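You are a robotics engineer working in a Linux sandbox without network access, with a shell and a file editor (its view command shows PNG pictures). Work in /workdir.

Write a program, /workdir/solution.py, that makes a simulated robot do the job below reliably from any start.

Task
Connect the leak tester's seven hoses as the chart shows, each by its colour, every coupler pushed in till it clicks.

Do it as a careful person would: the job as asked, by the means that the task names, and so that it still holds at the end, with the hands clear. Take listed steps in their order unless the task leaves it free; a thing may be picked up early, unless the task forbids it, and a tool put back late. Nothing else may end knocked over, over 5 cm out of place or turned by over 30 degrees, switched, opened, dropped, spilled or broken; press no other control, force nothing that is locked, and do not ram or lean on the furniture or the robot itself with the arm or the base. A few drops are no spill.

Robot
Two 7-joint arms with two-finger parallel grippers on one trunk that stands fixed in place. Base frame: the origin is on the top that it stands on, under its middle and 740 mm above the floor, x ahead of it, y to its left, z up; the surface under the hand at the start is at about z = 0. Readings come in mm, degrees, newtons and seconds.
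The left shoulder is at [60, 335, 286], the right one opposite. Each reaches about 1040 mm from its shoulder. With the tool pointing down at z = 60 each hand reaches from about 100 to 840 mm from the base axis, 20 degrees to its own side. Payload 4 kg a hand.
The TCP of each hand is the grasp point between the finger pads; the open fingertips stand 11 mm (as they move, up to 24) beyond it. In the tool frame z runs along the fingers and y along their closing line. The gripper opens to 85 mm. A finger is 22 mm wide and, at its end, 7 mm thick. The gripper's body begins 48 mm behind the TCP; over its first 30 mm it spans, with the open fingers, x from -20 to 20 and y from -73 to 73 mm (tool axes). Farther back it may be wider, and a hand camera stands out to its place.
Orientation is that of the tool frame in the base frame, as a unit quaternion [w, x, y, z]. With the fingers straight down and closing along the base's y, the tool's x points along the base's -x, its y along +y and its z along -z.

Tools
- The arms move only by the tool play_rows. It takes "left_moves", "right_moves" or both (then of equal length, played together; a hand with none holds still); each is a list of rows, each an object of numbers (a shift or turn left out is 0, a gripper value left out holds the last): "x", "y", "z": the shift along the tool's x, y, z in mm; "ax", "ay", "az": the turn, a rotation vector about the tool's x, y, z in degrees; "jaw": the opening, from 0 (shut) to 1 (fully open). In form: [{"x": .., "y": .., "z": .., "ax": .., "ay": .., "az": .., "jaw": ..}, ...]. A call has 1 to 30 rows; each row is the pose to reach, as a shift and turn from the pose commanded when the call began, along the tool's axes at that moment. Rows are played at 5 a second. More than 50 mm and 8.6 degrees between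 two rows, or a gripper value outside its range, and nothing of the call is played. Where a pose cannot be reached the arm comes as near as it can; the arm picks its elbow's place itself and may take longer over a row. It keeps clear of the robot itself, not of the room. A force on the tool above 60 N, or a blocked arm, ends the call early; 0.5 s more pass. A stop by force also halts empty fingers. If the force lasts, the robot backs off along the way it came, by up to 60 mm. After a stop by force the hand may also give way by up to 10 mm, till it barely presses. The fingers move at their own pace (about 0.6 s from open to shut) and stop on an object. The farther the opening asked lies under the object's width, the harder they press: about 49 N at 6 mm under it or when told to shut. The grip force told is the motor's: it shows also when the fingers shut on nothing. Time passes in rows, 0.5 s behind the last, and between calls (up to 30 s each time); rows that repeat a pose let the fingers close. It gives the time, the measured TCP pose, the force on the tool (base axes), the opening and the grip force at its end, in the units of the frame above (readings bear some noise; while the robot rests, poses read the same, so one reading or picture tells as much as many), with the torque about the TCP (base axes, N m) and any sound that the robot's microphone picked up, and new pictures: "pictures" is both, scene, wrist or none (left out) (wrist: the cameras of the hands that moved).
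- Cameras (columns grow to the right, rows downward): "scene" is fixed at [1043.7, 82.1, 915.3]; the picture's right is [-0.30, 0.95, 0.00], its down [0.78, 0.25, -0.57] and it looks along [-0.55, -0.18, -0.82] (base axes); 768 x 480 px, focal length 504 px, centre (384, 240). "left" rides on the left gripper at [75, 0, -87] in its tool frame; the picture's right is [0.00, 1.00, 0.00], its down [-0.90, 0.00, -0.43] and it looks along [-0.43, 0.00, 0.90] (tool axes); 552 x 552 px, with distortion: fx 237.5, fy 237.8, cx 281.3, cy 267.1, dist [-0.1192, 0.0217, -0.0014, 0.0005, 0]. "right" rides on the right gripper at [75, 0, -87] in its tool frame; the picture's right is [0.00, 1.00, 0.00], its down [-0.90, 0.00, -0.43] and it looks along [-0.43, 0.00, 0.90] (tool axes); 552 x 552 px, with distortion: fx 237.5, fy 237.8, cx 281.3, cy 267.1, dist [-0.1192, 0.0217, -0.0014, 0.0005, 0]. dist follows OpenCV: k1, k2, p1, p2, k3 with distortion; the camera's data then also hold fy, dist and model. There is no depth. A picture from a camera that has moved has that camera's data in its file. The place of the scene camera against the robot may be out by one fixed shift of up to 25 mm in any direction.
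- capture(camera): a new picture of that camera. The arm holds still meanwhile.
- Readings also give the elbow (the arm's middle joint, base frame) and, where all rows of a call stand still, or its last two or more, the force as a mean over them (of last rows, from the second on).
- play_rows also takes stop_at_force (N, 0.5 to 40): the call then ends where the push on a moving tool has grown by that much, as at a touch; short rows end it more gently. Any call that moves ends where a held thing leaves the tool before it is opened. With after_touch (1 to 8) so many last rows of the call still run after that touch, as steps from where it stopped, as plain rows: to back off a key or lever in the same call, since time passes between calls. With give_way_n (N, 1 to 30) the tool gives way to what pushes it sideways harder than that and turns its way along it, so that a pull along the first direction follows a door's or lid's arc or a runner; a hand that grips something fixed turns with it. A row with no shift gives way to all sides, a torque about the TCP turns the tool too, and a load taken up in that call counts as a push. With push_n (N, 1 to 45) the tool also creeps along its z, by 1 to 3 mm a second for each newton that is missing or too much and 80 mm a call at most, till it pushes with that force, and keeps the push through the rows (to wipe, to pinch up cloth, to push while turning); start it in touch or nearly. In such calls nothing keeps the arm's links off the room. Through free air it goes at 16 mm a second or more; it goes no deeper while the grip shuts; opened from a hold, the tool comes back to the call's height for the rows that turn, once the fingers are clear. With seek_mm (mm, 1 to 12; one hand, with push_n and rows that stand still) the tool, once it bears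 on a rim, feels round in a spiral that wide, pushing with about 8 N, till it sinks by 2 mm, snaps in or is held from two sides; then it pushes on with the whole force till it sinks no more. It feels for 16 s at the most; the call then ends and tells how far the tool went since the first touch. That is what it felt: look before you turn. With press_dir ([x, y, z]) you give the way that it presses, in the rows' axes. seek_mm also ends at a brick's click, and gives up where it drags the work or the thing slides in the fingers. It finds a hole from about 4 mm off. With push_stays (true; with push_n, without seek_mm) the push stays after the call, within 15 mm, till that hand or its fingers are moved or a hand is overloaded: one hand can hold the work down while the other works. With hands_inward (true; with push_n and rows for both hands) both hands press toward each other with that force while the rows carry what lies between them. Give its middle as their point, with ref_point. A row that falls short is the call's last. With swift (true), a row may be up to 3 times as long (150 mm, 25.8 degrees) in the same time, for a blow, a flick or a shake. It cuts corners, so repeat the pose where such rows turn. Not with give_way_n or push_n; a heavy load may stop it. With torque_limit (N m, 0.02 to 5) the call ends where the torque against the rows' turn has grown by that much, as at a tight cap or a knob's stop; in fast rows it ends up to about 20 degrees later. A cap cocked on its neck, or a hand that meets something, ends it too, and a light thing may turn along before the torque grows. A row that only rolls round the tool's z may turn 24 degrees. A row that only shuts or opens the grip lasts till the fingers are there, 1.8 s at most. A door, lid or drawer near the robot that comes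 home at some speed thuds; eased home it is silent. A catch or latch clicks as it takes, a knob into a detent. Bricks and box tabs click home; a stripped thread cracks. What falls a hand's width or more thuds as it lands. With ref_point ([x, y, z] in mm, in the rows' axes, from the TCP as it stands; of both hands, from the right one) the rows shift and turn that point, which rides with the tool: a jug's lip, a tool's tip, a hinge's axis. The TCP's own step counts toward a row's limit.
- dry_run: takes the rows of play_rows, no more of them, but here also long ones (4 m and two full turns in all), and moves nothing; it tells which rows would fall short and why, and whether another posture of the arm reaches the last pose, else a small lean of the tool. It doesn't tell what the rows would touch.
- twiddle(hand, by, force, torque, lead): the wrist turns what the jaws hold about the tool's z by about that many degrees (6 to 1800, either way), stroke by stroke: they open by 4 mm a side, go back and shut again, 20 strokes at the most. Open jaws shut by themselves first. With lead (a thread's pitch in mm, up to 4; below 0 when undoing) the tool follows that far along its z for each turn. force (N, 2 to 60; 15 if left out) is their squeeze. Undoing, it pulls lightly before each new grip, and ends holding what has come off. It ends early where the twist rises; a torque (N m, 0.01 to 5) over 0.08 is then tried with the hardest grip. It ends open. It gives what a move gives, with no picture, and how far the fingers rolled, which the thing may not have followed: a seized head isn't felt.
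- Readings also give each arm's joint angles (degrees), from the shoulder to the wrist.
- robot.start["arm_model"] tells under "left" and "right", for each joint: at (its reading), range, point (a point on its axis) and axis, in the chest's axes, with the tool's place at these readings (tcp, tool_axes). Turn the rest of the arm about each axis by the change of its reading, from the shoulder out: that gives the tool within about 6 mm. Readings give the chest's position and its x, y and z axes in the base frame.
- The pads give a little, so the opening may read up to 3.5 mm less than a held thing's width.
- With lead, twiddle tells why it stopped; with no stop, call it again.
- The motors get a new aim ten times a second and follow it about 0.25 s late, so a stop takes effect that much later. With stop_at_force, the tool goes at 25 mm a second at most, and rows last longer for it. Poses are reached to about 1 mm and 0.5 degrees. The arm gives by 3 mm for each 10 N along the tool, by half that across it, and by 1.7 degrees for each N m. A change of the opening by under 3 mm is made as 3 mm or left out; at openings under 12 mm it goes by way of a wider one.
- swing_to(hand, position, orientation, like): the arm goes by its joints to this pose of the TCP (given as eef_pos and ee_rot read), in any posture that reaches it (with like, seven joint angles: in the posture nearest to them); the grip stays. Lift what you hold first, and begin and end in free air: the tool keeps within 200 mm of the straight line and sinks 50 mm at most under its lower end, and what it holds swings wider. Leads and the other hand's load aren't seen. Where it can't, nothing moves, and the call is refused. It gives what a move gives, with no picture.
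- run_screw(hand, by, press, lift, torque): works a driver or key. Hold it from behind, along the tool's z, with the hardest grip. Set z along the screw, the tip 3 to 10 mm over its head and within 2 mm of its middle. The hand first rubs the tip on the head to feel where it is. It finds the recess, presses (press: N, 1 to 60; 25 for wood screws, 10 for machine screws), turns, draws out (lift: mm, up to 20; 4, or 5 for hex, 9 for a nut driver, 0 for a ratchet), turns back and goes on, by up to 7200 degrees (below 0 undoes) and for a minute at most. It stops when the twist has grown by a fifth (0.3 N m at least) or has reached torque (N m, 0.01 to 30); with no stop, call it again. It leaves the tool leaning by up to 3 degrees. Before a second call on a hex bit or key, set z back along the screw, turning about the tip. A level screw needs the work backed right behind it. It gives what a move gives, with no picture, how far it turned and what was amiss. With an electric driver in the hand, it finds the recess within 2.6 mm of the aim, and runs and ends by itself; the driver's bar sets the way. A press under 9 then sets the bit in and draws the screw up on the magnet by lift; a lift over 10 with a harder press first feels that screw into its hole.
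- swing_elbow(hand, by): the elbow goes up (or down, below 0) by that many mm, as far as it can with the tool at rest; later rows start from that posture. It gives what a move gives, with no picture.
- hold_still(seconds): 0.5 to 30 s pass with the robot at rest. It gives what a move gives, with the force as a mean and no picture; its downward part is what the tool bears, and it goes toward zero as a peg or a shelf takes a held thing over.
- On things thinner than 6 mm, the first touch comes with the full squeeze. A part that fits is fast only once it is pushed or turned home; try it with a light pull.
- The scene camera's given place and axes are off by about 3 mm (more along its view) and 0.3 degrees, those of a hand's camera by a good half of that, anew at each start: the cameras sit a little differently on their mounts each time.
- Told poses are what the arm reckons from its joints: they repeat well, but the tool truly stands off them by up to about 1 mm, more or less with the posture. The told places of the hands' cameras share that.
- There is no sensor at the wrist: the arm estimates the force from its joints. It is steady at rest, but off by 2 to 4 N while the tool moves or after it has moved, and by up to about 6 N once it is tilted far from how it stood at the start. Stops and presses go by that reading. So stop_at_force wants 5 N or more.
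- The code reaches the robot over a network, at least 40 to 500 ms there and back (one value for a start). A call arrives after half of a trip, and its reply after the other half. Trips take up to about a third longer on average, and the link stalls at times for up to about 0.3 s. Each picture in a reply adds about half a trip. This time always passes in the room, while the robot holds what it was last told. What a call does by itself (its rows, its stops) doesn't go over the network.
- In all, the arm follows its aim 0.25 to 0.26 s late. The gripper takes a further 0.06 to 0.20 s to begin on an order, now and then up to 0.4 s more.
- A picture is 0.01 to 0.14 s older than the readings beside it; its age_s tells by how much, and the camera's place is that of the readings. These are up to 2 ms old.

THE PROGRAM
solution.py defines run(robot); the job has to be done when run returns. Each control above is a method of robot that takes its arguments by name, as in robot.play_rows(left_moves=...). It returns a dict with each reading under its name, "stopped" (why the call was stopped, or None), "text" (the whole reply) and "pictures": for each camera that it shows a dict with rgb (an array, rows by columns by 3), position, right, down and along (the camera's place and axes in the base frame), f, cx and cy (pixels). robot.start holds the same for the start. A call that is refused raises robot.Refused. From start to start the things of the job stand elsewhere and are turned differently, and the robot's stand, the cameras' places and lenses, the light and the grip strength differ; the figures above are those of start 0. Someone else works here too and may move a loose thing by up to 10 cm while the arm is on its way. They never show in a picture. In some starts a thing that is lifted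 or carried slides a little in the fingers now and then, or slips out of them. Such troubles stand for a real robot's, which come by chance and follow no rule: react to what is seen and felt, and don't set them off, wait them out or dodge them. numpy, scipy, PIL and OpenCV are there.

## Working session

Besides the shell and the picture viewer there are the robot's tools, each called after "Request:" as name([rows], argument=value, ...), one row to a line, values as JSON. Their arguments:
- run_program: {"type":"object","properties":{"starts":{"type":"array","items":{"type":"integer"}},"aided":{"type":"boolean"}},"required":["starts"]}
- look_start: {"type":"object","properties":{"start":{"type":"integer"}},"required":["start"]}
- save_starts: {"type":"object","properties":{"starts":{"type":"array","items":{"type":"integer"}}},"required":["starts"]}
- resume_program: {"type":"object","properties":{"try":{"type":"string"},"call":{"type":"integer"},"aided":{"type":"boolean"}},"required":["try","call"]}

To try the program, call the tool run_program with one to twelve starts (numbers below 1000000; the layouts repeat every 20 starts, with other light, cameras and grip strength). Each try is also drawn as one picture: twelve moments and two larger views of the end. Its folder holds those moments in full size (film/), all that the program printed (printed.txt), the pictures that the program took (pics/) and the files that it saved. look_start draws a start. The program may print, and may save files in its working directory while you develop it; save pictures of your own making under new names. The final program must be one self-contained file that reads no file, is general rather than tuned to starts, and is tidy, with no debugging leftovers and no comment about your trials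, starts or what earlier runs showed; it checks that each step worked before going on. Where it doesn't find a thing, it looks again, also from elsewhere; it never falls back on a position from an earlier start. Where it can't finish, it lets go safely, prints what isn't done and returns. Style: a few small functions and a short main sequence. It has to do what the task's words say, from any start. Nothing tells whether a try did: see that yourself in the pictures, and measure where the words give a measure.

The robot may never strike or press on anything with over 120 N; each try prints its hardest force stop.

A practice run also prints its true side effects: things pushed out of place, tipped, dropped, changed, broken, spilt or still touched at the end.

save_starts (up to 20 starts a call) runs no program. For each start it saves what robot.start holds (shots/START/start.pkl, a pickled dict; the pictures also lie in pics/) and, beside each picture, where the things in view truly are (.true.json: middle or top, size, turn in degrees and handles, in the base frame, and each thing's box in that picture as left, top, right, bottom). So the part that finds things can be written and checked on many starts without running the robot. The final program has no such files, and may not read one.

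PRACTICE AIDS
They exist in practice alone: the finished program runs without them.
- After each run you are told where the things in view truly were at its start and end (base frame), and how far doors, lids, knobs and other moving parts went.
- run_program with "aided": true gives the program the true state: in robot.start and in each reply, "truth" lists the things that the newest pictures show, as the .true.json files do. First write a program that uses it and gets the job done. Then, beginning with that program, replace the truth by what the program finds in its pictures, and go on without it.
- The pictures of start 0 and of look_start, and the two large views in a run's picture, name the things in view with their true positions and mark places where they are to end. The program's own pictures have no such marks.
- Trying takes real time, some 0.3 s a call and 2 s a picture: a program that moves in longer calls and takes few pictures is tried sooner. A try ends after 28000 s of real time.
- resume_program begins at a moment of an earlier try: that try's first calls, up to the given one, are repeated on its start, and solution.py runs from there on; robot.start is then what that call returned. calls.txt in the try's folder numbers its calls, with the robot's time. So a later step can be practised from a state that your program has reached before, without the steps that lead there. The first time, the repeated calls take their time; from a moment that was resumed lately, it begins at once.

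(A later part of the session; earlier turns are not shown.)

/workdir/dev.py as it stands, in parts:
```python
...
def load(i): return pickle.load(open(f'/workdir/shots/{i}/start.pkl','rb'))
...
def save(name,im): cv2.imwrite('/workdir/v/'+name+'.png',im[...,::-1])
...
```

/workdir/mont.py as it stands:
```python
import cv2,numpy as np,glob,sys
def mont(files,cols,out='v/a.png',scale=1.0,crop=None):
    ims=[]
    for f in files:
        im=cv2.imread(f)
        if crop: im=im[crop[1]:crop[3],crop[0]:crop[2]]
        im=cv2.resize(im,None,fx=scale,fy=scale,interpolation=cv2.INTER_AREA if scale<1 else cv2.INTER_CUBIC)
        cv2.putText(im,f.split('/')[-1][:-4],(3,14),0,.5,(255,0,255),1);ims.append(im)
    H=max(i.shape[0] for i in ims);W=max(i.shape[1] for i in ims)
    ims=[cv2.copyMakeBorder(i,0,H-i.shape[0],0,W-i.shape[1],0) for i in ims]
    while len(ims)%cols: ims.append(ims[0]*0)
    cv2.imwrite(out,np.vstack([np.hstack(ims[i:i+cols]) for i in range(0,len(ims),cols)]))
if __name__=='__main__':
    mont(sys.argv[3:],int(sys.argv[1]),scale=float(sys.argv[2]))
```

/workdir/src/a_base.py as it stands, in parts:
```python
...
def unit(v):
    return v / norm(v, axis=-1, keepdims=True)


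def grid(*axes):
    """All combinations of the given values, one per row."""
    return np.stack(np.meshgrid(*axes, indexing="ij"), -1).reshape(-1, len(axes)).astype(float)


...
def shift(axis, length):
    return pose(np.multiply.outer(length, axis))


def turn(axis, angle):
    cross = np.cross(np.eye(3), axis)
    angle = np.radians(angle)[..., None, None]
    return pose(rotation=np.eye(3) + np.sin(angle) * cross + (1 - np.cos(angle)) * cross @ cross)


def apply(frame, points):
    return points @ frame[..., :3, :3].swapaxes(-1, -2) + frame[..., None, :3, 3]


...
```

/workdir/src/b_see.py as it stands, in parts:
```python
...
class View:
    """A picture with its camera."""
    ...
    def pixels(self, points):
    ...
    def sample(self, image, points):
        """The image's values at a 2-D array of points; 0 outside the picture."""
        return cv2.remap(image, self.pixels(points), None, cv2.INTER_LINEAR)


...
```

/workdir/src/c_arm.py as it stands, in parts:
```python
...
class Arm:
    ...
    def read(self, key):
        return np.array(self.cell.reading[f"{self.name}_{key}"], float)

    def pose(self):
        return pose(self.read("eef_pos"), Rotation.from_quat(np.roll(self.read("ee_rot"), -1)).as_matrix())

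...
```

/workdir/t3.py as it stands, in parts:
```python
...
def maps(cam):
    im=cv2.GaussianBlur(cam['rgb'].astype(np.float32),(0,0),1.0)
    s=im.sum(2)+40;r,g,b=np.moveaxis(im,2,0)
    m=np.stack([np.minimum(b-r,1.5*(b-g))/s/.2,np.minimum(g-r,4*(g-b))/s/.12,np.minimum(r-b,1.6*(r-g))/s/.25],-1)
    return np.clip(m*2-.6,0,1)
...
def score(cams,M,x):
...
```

Request:
run_program(starts=[0,3,11], aided=true)

```text
start 0: the program ran to its end; ended at 40 s after 16 calls; force stops 0; side effects: none; picture: runs/008_start0/film.png
truly, at the start (base frame, mm): blue hose middle [358.0, -405.0, 4.0]; blue coupler middle [272.0, -349.0, 8.0], turned 42.0 degrees; blue coupler middle [310.0, -314.0, 8.0], turned 42.0 degrees; white hose middle [334.0, -336.0, 5.0]; white coupler middle [260.0, -265.0, 8.0], turned 32.0 degrees; white coupler middle [303.0, -239.0, 8.0], turned 30.0 degrees; black hose middle [442.0, -185.0, 4.0]; black coupler middle [356.0, -130.0, 8.0], turned 43.0 degrees; black coupler middle [393.0, -95.0, 8.0], turned 43.0 degrees; green hose middle [546.0, -88.0, 4.0]; green coupler middle [457.0, -38.0, 8.0], turned 46.0 degrees; green coupler middle [493.0, 0.0, 8.0], turned 46.0 degrees; orange hose middle [669.0, 1.0, 4.0]; orange coupler middle [567.0, -1.0, 8.0], turned 76.0 degrees; orange coupler middle [579.0, 49.0, 8.0], turned 76.0 degrees; yellow hose middle [743.0, 78.0, 6.0]
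truly, at the end (base frame, mm): blue hose middle [358.0, -405.0, 4.0]; blue coupler middle [272.0, -349.0, 8.0], turned 42.0 degrees; blue coupler middle [310.0, -314.0, 8.0], turned 42.0 degrees; white hose middle [334.0, -336.0, 5.0]; white coupler middle [260.0, -265.0, 8.0], turned 32.0 degrees; white coupler middle [303.0, -239.0, 8.0], turned 30.0 degrees; black hose middle [442.0, -185.0, 4.0]; black coupler middle [356.0, -130.0, 8.0], turned 43.0 degrees; black coupler middle [393.0, -95.0, 8.0], turned 43.0 degrees; green hose middle [546.0, -88.0, 4.0]; green coupler middle [457.0, -38.0, 8.0], turned 46.0 degrees; green coupler middle [493.0, 0.0, 8.0], turned 46.0 degrees; orange hose middle [669.0, 1.0, 4.0]; orange coupler middle [567.0, -1.0, 8.0], turned 76.0 degrees; orange coupler middle [579.0, 49.0, 8.0], turned 76.0 degrees; yellow hose middle [743.0, 78.0, 6.0]
160.59379520695654 [[   0.70215305    0.71202605    0.          165.67932007]
 [  -0.71202605    0.70215305    0.         -249.33967748]
 [   0.            0.            1.            0.        ]
 [   0.            0.            0.            1.        ]]
swing_to left 4.2 [ -6.  10. -29.  76.   6.  86. 150.] [ 0.  0.  1. -0. -0.  0.  0.] None
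swing_to left 6.1 [-10.   3.  -7.  69.   6.  98. 151.] [ 0. -0.  0.  0.  0. -0.  0.] None
swing_to left 7.2 [-18.  -5.   2.  72.   0. 100. 148.] [ 2. -0.  2.  0.  0. -0.  0.] None
swing_to right 10.2 [  6.  25. -21.  94.  18.  78. 101.] [-1.  0. -1. -0.  0.  0. -0.] None
swing_to right 13.1 [ 39.  20.  24. 109.   8.  68.  57.] [-2. -0. -3.  0.  1.  0. -1.] None
swing_to right 16.1 [ 73.  14.  69. 123.  -1.  58.  13.] [-2. -2. -4.  0.  2. -0. -2.] None
swing_to right 18.9 [105.  13. 117. 137. -15.  50. -23.] [-4.  2. -2. -0. -3.  1.  4.] None
swing_to right 22.5 [ 63.  17.  56. 121.  -7.  51. -48.] [-2. -1. -2. -0.  1. -0. -1.] None
swing_to right 25.7 [ 25.  21.   0. 105.  -0.  53. -70.] [ 0. -0.  0.  0. -0. -0.  0.] None
swing_to right 28.8 [ 32.  48.   2.  56.  -1.  76. -76.] [ 1. -0.  2.  0. -1. -0.  1.] None
swing_to right 32.2 [-14.  -5.   5.  72.   1. 100. -77.] [ 6. -0.  5.  0.  1.  0. -1.] None
swing_to left 39.5 [25. 54.  2. 47. 13. 74. 18.] [ 1.  0.  2. -0. -1.  0.  1.] None

start 3: the program ran to its end; ended at 20 s after 10 calls; force stops 0; side effects: none; picture: runs/008_start3/film.png
truly, at the start (base frame, mm): blue hose middle [843.0, -154.0, 3.0]; blue coupler middle [754.0, -206.0, 8.0], turned 105.0 degrees; blue coupler middle [741.0, -156.0, 8.0], turned 105.0 degrees; white hose middle [668.0, -28.0, 5.0]; white coupler middle [655.0, -132.0, 8.0], turned 159.0 degrees; white coupler middle [611.0, -110.0, 8.0], turned 159.0 degrees; black hose middle [656.0, 47.0, 5.0]; black coupler middle [578.0, -14.0, 8.0], turned 113.0 degrees; black coupler middle [554.0, 25.0, 8.0], turned 115.0 degrees; green hose middle [515.0, 142.0, 7.0]; green coupler middle [475.0, 51.0, 8.0], turned 143.0 degrees; green coupler middle [434.0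, 82.0, 8.0], turned 143.0 degrees; orange hose middle [585.0, 226.0, 3.0]; orange coupler middle [541.0, 133.0, 8.0], turned 140.0 degrees; orange coupler middle [502.0, 166.0, 8.0], turned 140.0 degrees; yellow hose middle [549.0, 304.0, 3.0]
truly, at the end (base frame, mm): blue hose middle [843.0, -154.0, 3.0]; blue coupler middle [754.0, -206.0, 8.0], turned 105.0 degrees; blue coupler middle [741.0, -156.0, 8.0], turned 105.0 degrees; white hose middle [668.0, -28.0, 5.0]; white coupler middle [655.0, -132.0, 8.0], turned 159.0 degrees; white coupler middle [611.0, -110.0, 8.0], turned 159.0 degrees; black hose middle [656.0, 47.0, 5.0]; black coupler middle [578.0, -14.0, 8.0], turned 113.0 degrees; black coupler middle [554.0, 25.0, 8.0], turned 115.0 degrees; green hose middle [515.0, 142.0, 7.0]; green coupler middle [475.0, 51.0, 8.0], turned 143.0 degrees; green coupler middle [434.0, 82.0, 8.0], turned 143.0 degrees; orange hose middle [585.0, 226.0, 3.0]; orange coupler middle [541.0, 133.0, 8.0], turned 140.0 degrees; orange coupler middle [502.0, 166.0, 8.0], turned 140.0 degrees; yellow hose middle [549.0, 304.0, 3.0]
180.46415115247947 [[   0.70463421   -0.70957074    0.          672.85868447]
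 [   0.70957074    0.70463421    0.         -251.75394817]
 [   0.            0.            1.            0.        ]
 [   0.            0.            0.            1.        ]]
swing_to left 4.5 [-29.   9. -39.  82.  11.  91. 137.] [-0.  0. -0.  0. -0. -0.  0.] None
swing_to left 6.9 [-21.  -5.  -1.  72.  -0. 100. 138.] [-1. -0. -1.  0. -0. -0.  0.] None
swing_to right 14.2 [26. 54.  1. 48. 14. 74. 17.] [ 1. -0.  1.  0. -1. -0.  1.] None
swing_to right 15.9 [33. 49.  0. 55.  0. 76. 12.] [ 0. -0.  0. -0.  0.  0. -0.] None
swing_to right 17.9 [54. 48. -0. 57.  0. 75. -8.] [-0.  0. -0. -0.  0.  0. -0.] None
swing_to right 20.0 [ 75.  61.  12.  29. -10.  91. -24.] [-0.  0. -1. -1.  1.  0. -0.] None

start 11: the program ran to its end; ended at 34 s after 12 calls; force stops 0; side effects: none; picture: runs/008_start11/film.png
truly, at the start (base frame, mm): blue hose middle [702.0, -489.0, 6.0]; blue coupler middle [604.0, -462.0, 8.0], turned 60.0 degrees; blue coupler middle [630.0, -415.0, 9.0], turned 56.0 degrees; white hose middle [643.0, -419.0, 4.0]; white coupler middle [545.0, -390.0, 8.0], turned 58.0 degrees; white coupler middle [572.0, -345.0, 8.0], turned 59.0 degrees; black hose middle [660.0, -226.0, 4.0]; black coupler middle [561.0, -250.0, 8.0], turned 89.0 degrees; black coupler middle [561.0, -198.0, 8.0], turned 89.0 degrees; green hose middle [659.0, -150.0, 4.0]; green coupler middle [557.0, -133.0, 8.0], turned 66.0 degrees; green coupler middle [579.0, -86.0, 8.0], turned 66.0 degrees; orange hose middle [734.0, -5.0, 3.0]; orange coupler middle [638.0, -39.0, 8.0], turned 94.0 degrees; orange coupler middle [634.0, 13.0, 8.0], turned 94.0 degrees; yellow hose middle [712.0, 97.0, 3.0]
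truly, at the end (base frame, mm): blue hose middle [702.0, -489.0, 6.0]; blue coupler middle [604.0, -462.0, 8.0], turned 60.0 degrees; blue coupler middle [630.0, -415.0, 9.0], turned 56.0 degrees; white hose middle [643.0, -419.0, 4.0]; white coupler middle [545.0, -390.0, 8.0], turned 58.0 degrees; white coupler middle [572.0, -345.0, 8.0], turned 59.0 degrees; black hose middle [660.0, -226.0, 4.0]; black coupler middle [561.0, -250.0, 8.0], turned 89.0 degrees; black coupler middle [561.0, -198.0, 8.0], turned 89.0 degrees; green hose middle [659.0, -150.0, 4.0]; green coupler middle [557.0, -133.0, 8.0], turned 66.0 degrees; green coupler middle [579.0, -86.0, 8.0], turned 66.0 degrees; orange hose middle [734.0, -5.0, 3.0]; orange coupler middle [638.0, -39.0, 8.0], turned 94.0 degrees; orange coupler middle [634.0, 13.0, 8.0], turned 94.0 degrees; yellow hose middle [712.0, 97.0, 3.0]
154.98020090349019 [[ 9.99993908e-01  3.49065142e-03  0.00000000e+00  4.94641217e+02]
 [-3.49065142e-03  9.99993908e-01  0.00000000e+00 -4.51598860e+02]
 [ 0.00000000e+00  0.00000000e+00  1.00000000e+00  0.00000000e+00]
 [ 0.00000000e+00  0.00000000e+00  0.00000000e+00  1.00000000e+00]]
swing_to left 5.0 [-20.  -5.   0.  72.   0. 100. 143.] [ 0. -0.  0.  0.  0. -0.  0.] None
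swing_to right 9.4 [-28.  36. -42.  80.  16.  78.  76.] [ 0.  0.  0. -0. -0.  0.  0.] None
swing_to right 13.8 [-10.  40.  -1.  72.   1.  68.   9.] [-1.  0. -1. -0.  1.  0. -0.] None
swing_to right 16.6 [ 12.  41.  -1.  70.   1.  69. -14.] [-1.  0. -1. -0.  1.  0. -0.] None
swing_to right 19.6 [ 32.  55.  -0.  42.   0.  83. -32.] [-0.  0. -0. -0.  0.  0.  0.] None
swing_to right 22.6 [  6.  25.   0.  57.   0.  92. -32.] [ 0.  0.  0. -0. -0.  0.  0.] None
swing_to right 24.9 [-14.  -5.   5.  72.   0. 100. -32.] [ 6. -0.  5.  0.  0. -0. -0.] None
swing_to left 33.6 [ 9. 40.  0. 72. -0. 68. -9.] [ 0. -0.  0.  0. -0. -0.  0.] None
```

View /workdir/runs/008_start0/film.png

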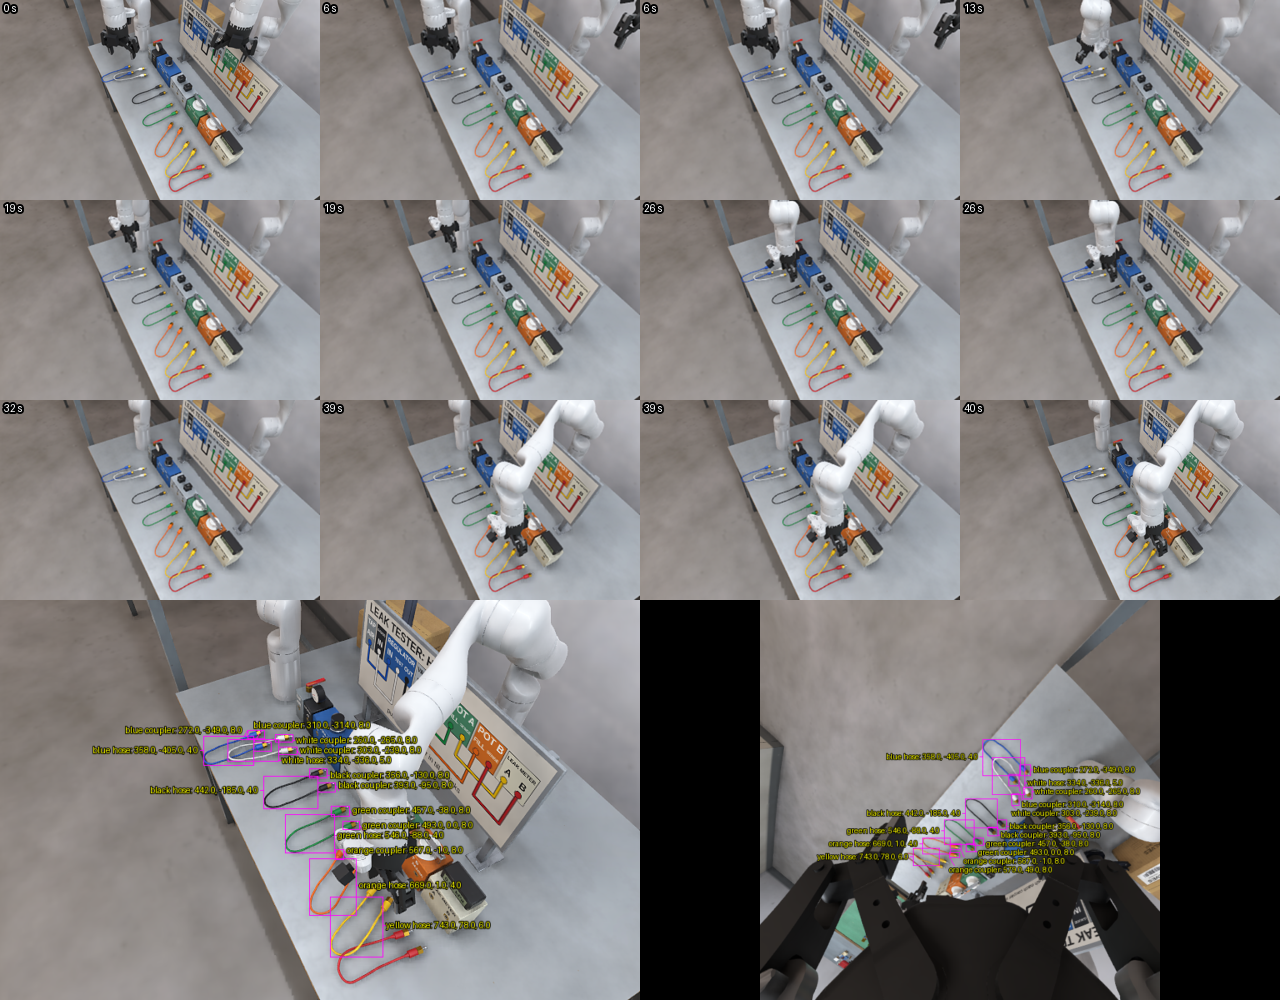

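```bash
cd /workdir && python mont.py 4 0.8 runs/008_start{0,3,11}/pics/0[0-9][1-9]_*t.png runs/008_start{0,3,11}/pics/0[1-9]0_*t.png 2>&1 | tail -1; ls runs/008*/pics
```

```text
runs/008_start0/pics:
000_left.json
000_left.png
000_right.json
000_right.png
000_scene.json
000_scene.png
011_right.json
011_right.png
015_right.json
015_right.png
017_right.json
017_right.png
022_left.json
022_left.png

runs/008_start11/pics:
000_left.json
000_left.png
000_right.json
000_right.png
000_scene.json
000_scene.png
005_right.json
005_right.png
008_right.json
008_right.png
010_right.json
010_right.png
016_left.json
016_left.png

runs/008_start3/pics:
000_left.json
000_left.png
000_right.json
000_right.png
000_scene.json
000_scene.png
006_right.json
006_right.png
008_right.json
008_right.png
010_right.json
010_right.png
013_right.json
013_right.png
```

```bash
cd /workdir && python mont.py 4 0.75 $(ls runs/008_start{0,3,11}/pics/*.png | grep -v 000_)
```

```text
(no output)
```

View /workdir/v/a.png

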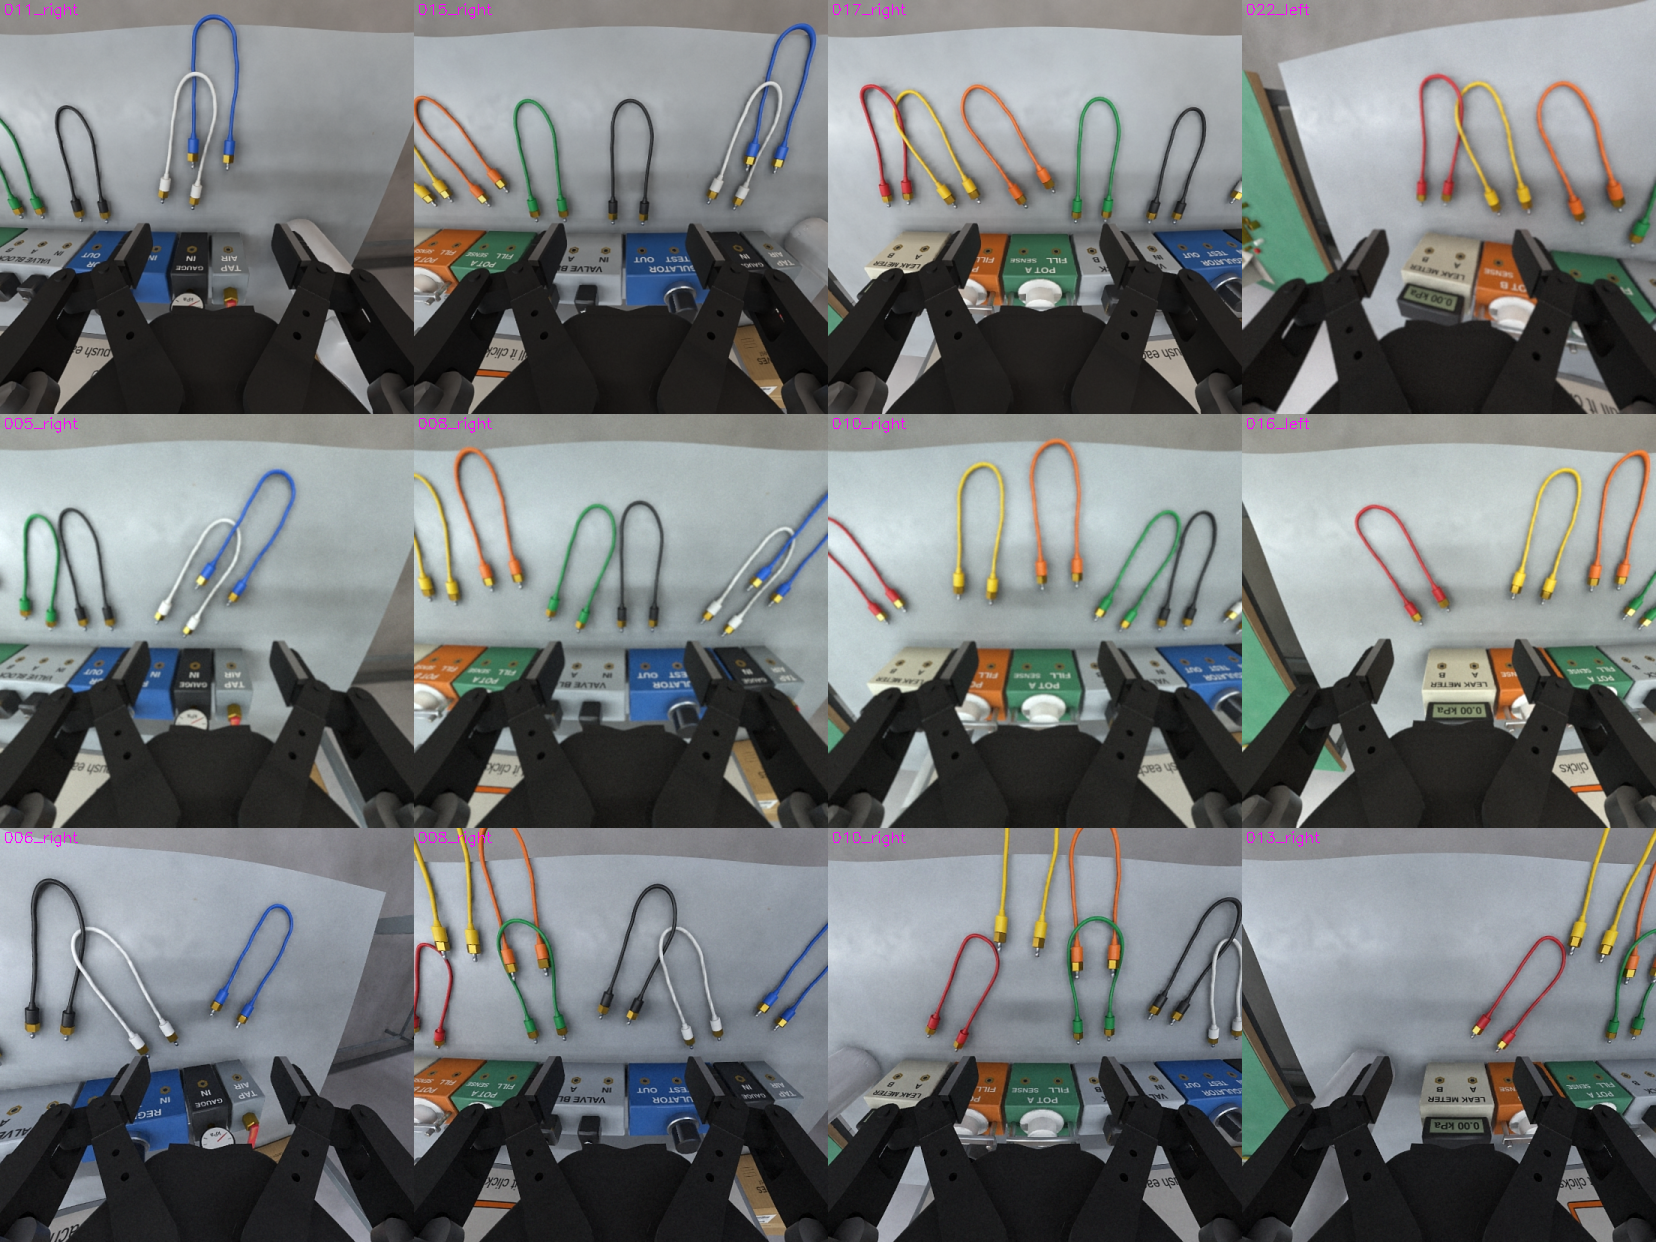

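```bash
cd /workdir && cat > lib.py <<'EOF'
import pickle,time,types,glob,sys
exec(''.join(open(f'/workdir/src/{n}.py').read() for n in ('a_base','b_see','c_arm','d_job')))
np.set_printoptions(precision=1,suppress=True,linewidth=170)
from dev import load,save,pic
def true_frames(truth):
    out=[]
    for t in truth or []:
        if 'coupler' in t['name']:
            f=pose(t['centre'])@turn(Z,t['yaw']-90)@shift(X,11)
            out.append((t['name'].split()[0],f,t.get('tilt')))
    return out
def yaw(f): return np.degrees(np.arctan2(f[1,0],f[0,0]))
EOF
cat > p2.py <<'EOF'
from lib import *
ims=[]
for d in ('008_start0','008_start3','008_start11'):
    S=pickle.load(open(f'runs/{d}/survey.pkl','rb'))
    B=S['bench']
    for cam,p,truth in S['shots'][1:]:
        v=View(p)
        pts=apply(B,grid(range(30,280,10),range(-100,800,10),[0]))[None];px=v.pixels(pts)[0]
        ok=(px>0).all(1)&(px<(550,288)).all(1)
        tab=np.median(v.sample(v.rgb,pts)[0][ok],0)
        rel=v.rgb/tab
        row=[]
        for c,f,_ in true_frames(truth):
            loc=apply(inv(v.pose),f[None,:3,3])[0]
            if abs(loc[0]/loc[2])>.5: continue
            g=grid(np.arange(-16,16,.5),np.arange(-45,35,.5),[0])[:,[1,0,2]]
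            im=v.sample(rel,apply(f,g).reshape(64,160,3))
            hsv=cv2.cvtColor(im,cv2.COLOR_RGB2HSV)
            if c in('yellow','red','white','orange'):
                print(d,cam,c,tab,'sleeve',np.percentile(hsv[22:42,70:100].reshape(-1,3),[10,50,90],axis=0).T.round(2).tolist(),'hex',np.percentile(hsv[22:42,44:60].reshape(-1,3),[10,50,90],axis=0).T.round(2).tolist()) if 0 else None
                a=np.percentile(hsv[22:42,70:100].reshape(-1,3),[10,50,90],axis=0).T*[[1],[100],[100]];b=np.percentile(hsv[22:42,44:60].reshape(-1,3),[10,50,90],axis=0).T*[[1],[100],[100]]
                print(d[4:],c,tab.astype(int),a.astype(int).tolist(),b.astype(int).tolist())
            im=(im*160).clip(0,255).astype(np.uint8)
            for x in (-37,-25,-13,7,15): im[:8,int((x+45)*2)]=(255,0,255)
            ims.append(im)
while len(ims)%8: ims.append(ims[0]*0)
save('a',np.vstack([np.hstack(ims[i:i+8]) for i in range(0,len(ims),8)]))
EOF
python p2.py
```

```text
start0 orange [166 167 169] [[19, 20, 21], [62, 74, 79], [104, 131, 139]] [[32, 34, 39], [57, 79, 85], [64, 69, 70]]
start0 orange [166 167 169] [[19, 20, 21], [67, 76, 81], [112, 130, 133]] [[27, 33, 39], [68, 77, 88], [71, 76, 81]]
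start3 white [136 143 151] [[28, 38, 47], [3, 4, 5], [122, 139, 145]] [[34, 41, 44], [4, 23, 69], [45, 89, 143]]
start3 orange [143 147 155] [[19, 20, 21], [64, 68, 82], [125, 150, 156]] [[43, 45, 46], [61, 69, 72], [119, 154, 158]]
start3 orange [143 147 155] [[20, 20, 21], [65, 69, 80], [132, 151, 156]] [[40, 44, 45], [63, 69, 93], [68, 154, 159]]
start11 orange [169 177 176] [[20, 21, 21], [65, 71, 77], [126, 139, 143]] [[39, 42, 43], [66, 72, 83], [48, 103, 120]]
start11 orange [169 177 176] [[20, 21, 22], [65, 71, 81], [126, 140, 143]] [[37, 40, 42], [67, 72, 83], [54, 79, 112]]
```

View /workdir/v/a.png

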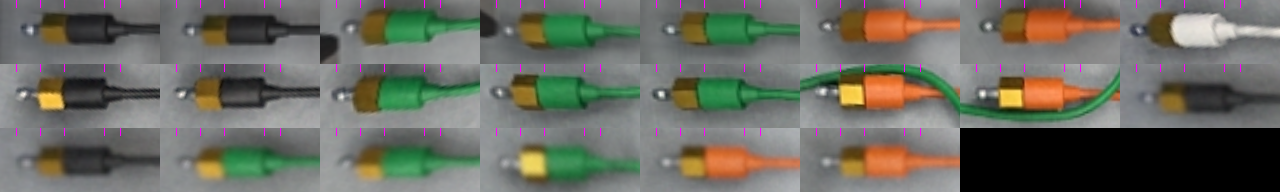

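```bash
cd /workdir && cat >> src/b_see.py <<'EOF'


def climb(score, frame, steps, rounds=3):
    """The frame near this one with the highest score; steps are along x, y, z, then about x, y, z."""
    moves = grid(*[(-step, 0, step) if step else [0] for step in steps])
    for scale in np.repeat(.5 ** np.arange(rounds), 2):
        frames = frame @ pose(scale * moves[:, :3], Rotation.from_rotvec(scale * moves[:, 3:], degrees=True).as_matrix())
        scores = score(frames)
        frame = frames[scores.argmax()]
    return frame, scores.max()


HUES = {"red": (352, 15), "orange": (18, 9), "yellow": (45, 17), "green": (139, 30), "blue": (221, 25)}


class HandView(View):
    """A hand camera's picture, sorted into the hoses' colours; only what lies ahead of the fingers counts as seen."""

    def __init__(self, picture, bench):
        super().__init__(picture)
        self.seen = np.zeros(self.rgb.shape[:2], np.float32)
        self.seen[2:int(self.centre[1] + .08 * self.focal[1]), 2:-2] = 1
        table = apply(bench, grid(range(20, 280, 10), range(-150, 860, 10), [0]))[None]
        grey = np.median(self.sample(self.rgb, table)[self.sample(self.seen, table) > .9], 0)
        balanced = cv2.GaussianBlur(self.rgb / grey, (0, 0), .6)
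        hue, vivid, value = np.moveaxis(cv2.cvtColor(balanced, cv2.COLOR_RGB2HSV), 2, 0)
        around = cv2.medianBlur((128 * balanced[::4, ::4].mean(2)).clip(1, 255).astype(np.uint8), 21) / 128
        light = balanced.mean(2) / cv2.resize(around.astype(np.float32), value.shape[::-1])
        coloured = ramp(vivid, .2, .45) * ramp(value, .2, .35)
        self.maps = {name: coloured * ramp(np.abs((hue - middle + 180) % 360 - 180), width + 2, width - 2)
                     for name, (middle, width) in HUES.items()}
        self.maps["white"] = (1 - coloured) * ramp(light, 1.02, 1.02 + .6 * np.clip(255 / grey.mean() - 1.02, .05, .3))
        self.maps["black"] = (1 - coloured) * ramp(light, .7, .45)
        self.clutter = np.max(list(self.maps.values()), 0)
        self.maps["brass"] = self.maps["yellow"] * (1 - .5 * ramp(value, .9, 1.15))


def ramp(value, low, high):
    return ((value - low) / (high - low)).clip(0, 1)


def coupler_template(step):
    """Points over a coupler's outline: place along it, across it, height of its surface, and the part there."""
    along, across = grid(np.arange(-33 + step / 2, 23, step), np.arange(-12 + step / 2, 12, step)).T
    radius = np.interp(along, [-25.1, -25, 7, 7.1, 15], [0, 8, 8, 4.5, 3])
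    inside = np.abs(across) < radius
    return along, across, np.sqrt((radius ** 2 - across ** 2).clip(0)), inside & (along > -13), inside & (along < -13)


def match(views, colour, frames, step=2):
    """How well a coupler of this colour at each frame explains the pictures, up to 1."""
    along, across, height, sleeve, nut = coupler_template(step)
    own = np.where(sleeve, 1, np.where(nut, -.5 * (colour != "yellow"), -.6)) / sleeve.sum()
    brass = np.where(nut, 1, np.where(sleeve, -.5 * (colour != "yellow"), -.6 * (along < -10))) / nut.sum()
    total = 0
    for view in views:
        origin, axis = frames[:, None, :3, 3], frames[:, None, :3, 0]
        side = unit(np.cross(view.pose[:3, 3] - origin, axis))
        points = origin + along[:, None] * axis + across[:, None] * side + height[:, None] * np.cross(axis, side)
        pixels = view.pixels(points)
        first, second, seen = (cv2.remap(image, pixels, None, cv2.INTER_LINEAR)
                               for image in (view.maps[colour], view.maps["yellow"], view.seen))
        total = total + np.sqrt(((first * seen) @ own).clip(0) * ((second * seen) @ brass).clip(0))
    return total / len(views)


def find_couplers(view, bench, colour):
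    """The frames of this colour's couplers that lie on the table."""
    spots = grid(range(10, 310, 4), range(-200, 920, 4), [8])
    disc = np.r_[grid((-4, 4), (-4, 4), [0]), grid((-6, 0, 6), [0], [0]), grid([0], (-6, 6), [0])]
    filled = view.sample(view.maps[colour] * view.seen, apply(bench, spots[:, None] + disc)).mean(1)
    spots = spots[np.argsort(-filled)[:min(120, 1 + (filled > .55).sum())]]
    frames = (bench @ pose(spots)[:, None] @ turn(Z, np.arange(0, 360, 18.)) @ shift(X, 3)).reshape(-1, 4, 4)
    scores, found = match([view], colour, frames, 4), []
    while scores.max() > .25 and len(found) < 4:
        first = frames[scores.argmax()]
        found.append(climb(lambda tries: match([view], colour, tries), first, (2, 2, 0, 0, 0, 6)))
        scores[norm(frames[:, :3, 3] - first[:3, 3], axis=1) < 14] = 0
    return sorted(found, key=lambda entry: -entry[1])
EOF
cat > p3.py <<'EOF'
from lib import *
COL=["red","yellow","orange","green","black","white","blue"]
ims=[]
for d in sys.argv[1:]:
    S=pickle.load(open(f'runs/{d}/survey.pkl','rb'))
    B=S['bench']
    for cam,p,truth in S['shots']:
        t=time.time();v=HandView(p,B);im=p['rgb'].copy();line=[]
        T=true_frames(truth)
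        for c in COL:
            for f,sc in find_couplers(v,B,c):
                px=v.pixels(apply(f,np.array([[0,0,0],[-37,0,0.]]))).astype(int)
                cv2.line(im,px[0],px[1],(255,0,255),1);cv2.putText(im,'%d'%(sc*100),px[0]+(8,0),0,.35,(255,0,255))
                e=[inv(g)@f for cc,g,_ in T if cc==c];e=min(e,key=lambda g:norm(g[:3,3])) if e else None
                line.append('%s %.2f'%(c[:3],sc)+(' (%.1f %.1f %.0f)'%(e[0,3],e[1,3],yaw(e)) if e is not None else ''))
        print(d,cam,round(time.time()-t,1),*line,sep=' | ')
        pal=dict(red=(255,0,0),yellow=(255,255,0),orange=(255,128,0),green=(0,200,0),black=(160,0,200),white=(255,255,255),blue=(0,80,255))
        m=sum(v.maps[c][...,None]*pal[c] for c in COL).clip(0,255).astype(np.uint8)
        ims.append(np.hstack([im[:300],m[:300]]))
save('a',np.vstack([np.hstack(ims[i:i+2]) for i in range(0,len(ims),2)]))
EOF
python p3.py 008_start0 008_start3 008_start11
```

```text
008_start0 | right | 0.5 | yel 0.52 | yel 0.45 | yel 0.31 | yel 0.31 | gre 0.82 (5.5 -8.0 0) | gre 0.82 (4.8 -6.7 0) | gre 0.58 (2.4 -0.9 23) | gre 0.53 (0.8 -0.8 32) | bla 0.70 (7.4 -5.7 -1) | bla 0.58 (7.5 -5.8 -1) | whi 0.82 (4.7 -1.1 1) | whi 0.76 (5.0 -1.1 -0) | whi 0.43 (-126.2 293.6 84) | whi 0.39 (-92.8 162.9 87) | blu 0.88 (2.6 -2.1 -0) | blu 0.88 (3.3 -2.8 -2)
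008_start0 | right | 0.4 | yel 0.88 | yel 0.87 | yel 0.73 | yel 0.66 | ora 0.92 (1.3 -6.4 -1) | ora 0.88 (2.0 -6.9 0) | gre 0.64 (6.6 -4.6 0) | gre 0.63 (4.3 -3.7 -1) | bla 0.40 (6.8 -1.3 0) | whi 0.85 (3.2 0.5 -0) | whi 0.84 (3.2 0.3 -1) | blu 0.89 (1.9 -0.2 -0) | blu 0.89 (2.2 -0.7 -2)
008_start0 | right | 0.4 | red 0.82 | red 0.80 | red 0.53 | yel 0.89 | yel 0.87 | yel 0.69 | yel 0.68 | ora 0.87 (1.9 -3.2 0) | ora 0.77 (2.4 -3.9 -1) | ora 0.51 (0.3 1.6 23) | gre 0.58 (4.4 -0.7 0) | gre 0.47 (4.7 -1.5 0) | bla 0.52 (6.2 2.3 2) | bla 0.49 (5.8 1.7 0)
008_start0 | left | 0.3 | red 0.76 | red 0.75 | yel 0.77 | yel 0.77 | yel 0.68 | yel 0.67 | ora 0.77 (0.8 -0.8 0) | ora 0.28 (3.2 -0.3 5) | whi 0.33 (-97.2 513.3 123) | whi 0.28 (-95.0 523.1 -44)
008_start3 | right | 0.4 | yel 0.41 | yel 0.38 | yel 0.38 | yel 0.36 | bla 0.73 (1.9 -2.6 -1) | bla 0.72 (2.8 -2.0 -2) | bla 0.40 (-0.7 -13.3 -31) | whi 0.81 (0.1 -1.0 0) | blu 0.89 (0.5 -1.4 0) | blu 0.89 (1.1 -1.7 0)
008_start3 | right | 0.5 | red 0.30 | yel 0.95 | yel 0.94 | yel 0.72 | yel 0.72 | ora 0.91 (-0.1 -2.0 -2) | ora 0.87 (-0.1 -1.1 -2) | gre 0.83 (-0.5 -2.1 -2) | gre 0.83 (0.3 -1.6 -2) | bla 0.80 (1.7 -1.4 -0) | bla 0.77 (0.8 -2.1 -2) | bla 0.48 (-1.9 -8.9 -29) | bla 0.46 (-3.7 -10.8 -31) | whi 0.78 (-1.1 -1.2 0) | whi 0.67 (-1.0 -1.0 2) | whi 0.50 (329.0 194.9 45) | whi 0.35 (177.5 449.4 -165) | blu 0.92 (-0.0 -1.9 0) | blu 0.92 (0.8 -2.6 0)
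008_start3 | right | 0.5 | red 0.73 | yel 0.95 | yel 0.94 | yel 0.71 | yel 0.71 | ora 0.91 (-0.2 -2.0 -0) | ora 0.91 (0.3 -1.6 1) | gre 0.80 (-0.7 -2.0 -0) | gre 0.78 (-1.2 -1.6 -0) | bla 0.79 (1.7 -1.3 3) | bla 0.79 (0.5 -1.9 1) | whi 0.66 (-1.9 -2.2 -3) | whi 0.55 (-1.7 -2.2 -3) | whi 0.44 (337.1 206.3 53) | whi 0.37 (341.1 218.3 -115)
008_start3 | right | 0.5 | red 0.79 | red 0.41 | yel 0.94 | yel 0.94 | yel 0.70 | yel 0.69 | ora 0.69 (-1.0 -4.0 -5) | gre 0.82 (-1.2 -2.0 1) | gre 0.82 (-1.2 -1.6 -0) | gre 0.53 (-5.0 -9.3 -26) | gre 0.52 (-4.8 -8.9 -29) | whi 0.46 (345.5 229.1 -97) | whi 0.38 (339.0 210.7 53)
008_start11 | right | 0.5 | yel 0.44 | yel 0.40 | yel 0.37 | yel 0.34 | gre 0.72 (2.7 0.1 1) | gre 0.69 (2.8 -0.0 -0) | gre 0.53 (0.3 5.3 21) | bla 0.74 (3.7 -2.5 -2) | bla 0.73 (4.4 -2.1 -2) | bla 0.49 (2.9 -9.0 -20) | whi 0.65 (1.7 1.4 -1) | whi 0.61 (-114.1 125.9 137) | whi 0.41 (-152.1 186.7 115) | whi 0.28 (3.3 2.3 -4) | blu 0.85 (1.2 0.7 -0) | blu 0.74 (0.0 0.9 -1)
008_start11 | right | 0.5 | yel 0.86 | yel 0.85 | yel 0.74 | yel 0.74 | ora 0.89 (2.1 -0.6 0) | ora 0.88 (2.3 -1.1 -1) | gre 0.73 (2.4 0.5 -2) | gre 0.73 (3.0 0.7 -2) | bla 0.73 (4.3 0.9 1) | bla 0.70 (3.5 -0.1 -1) | whi 0.85 (0.7 1.9 -1) | whi 0.55 (1.4 3.1 -1) | whi 0.55 (-115.2 131.6 133) | whi 0.52 (-88.9 88.2 136) | blu 0.89 (-0.1 3.2 1) | blu 0.87 (-0.8 2.2 -2)
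008_start11 | right | 0.5 | red 0.84 | red 0.75 | yel 0.84 | yel 0.82 | yel 0.71 | yel 0.70 | ora 0.86 (1.8 0.9 0) | ora 0.84 (1.8 0.5 0) | gre 0.84 (1.5 1.8 -0) | gre 0.82 (1.9 2.7 1) | bla 0.78 (4.8 4.4 2) | bla 0.77 (3.5 3.4 1) | bla 0.60 (4.5 8.7 16) | whi 0.47 (-3.3 0.5 -17) | whi 0.40 (-159.1 352.6 125)
008_start11 | left | 0.5 | red 0.84 | red 0.84 | yel 0.88 | yel 0.87 | yel 0.70 | yel 0.70 | ora 0.90 (1.1 5.1 0) | ora 0.89 (1.1 4.1 0) | ora 0.56 (-2.3 -0.4 -22) | gre 0.73 (-1.2 5.3 -0) | gre 0.56 (-1.7 6.3 -2) | gre 0.51 (-0.3 12.5 21) | whi 0.50 (-143.0 173.7 -86) | whi 0.30 (-50.9 484.5 16)
```

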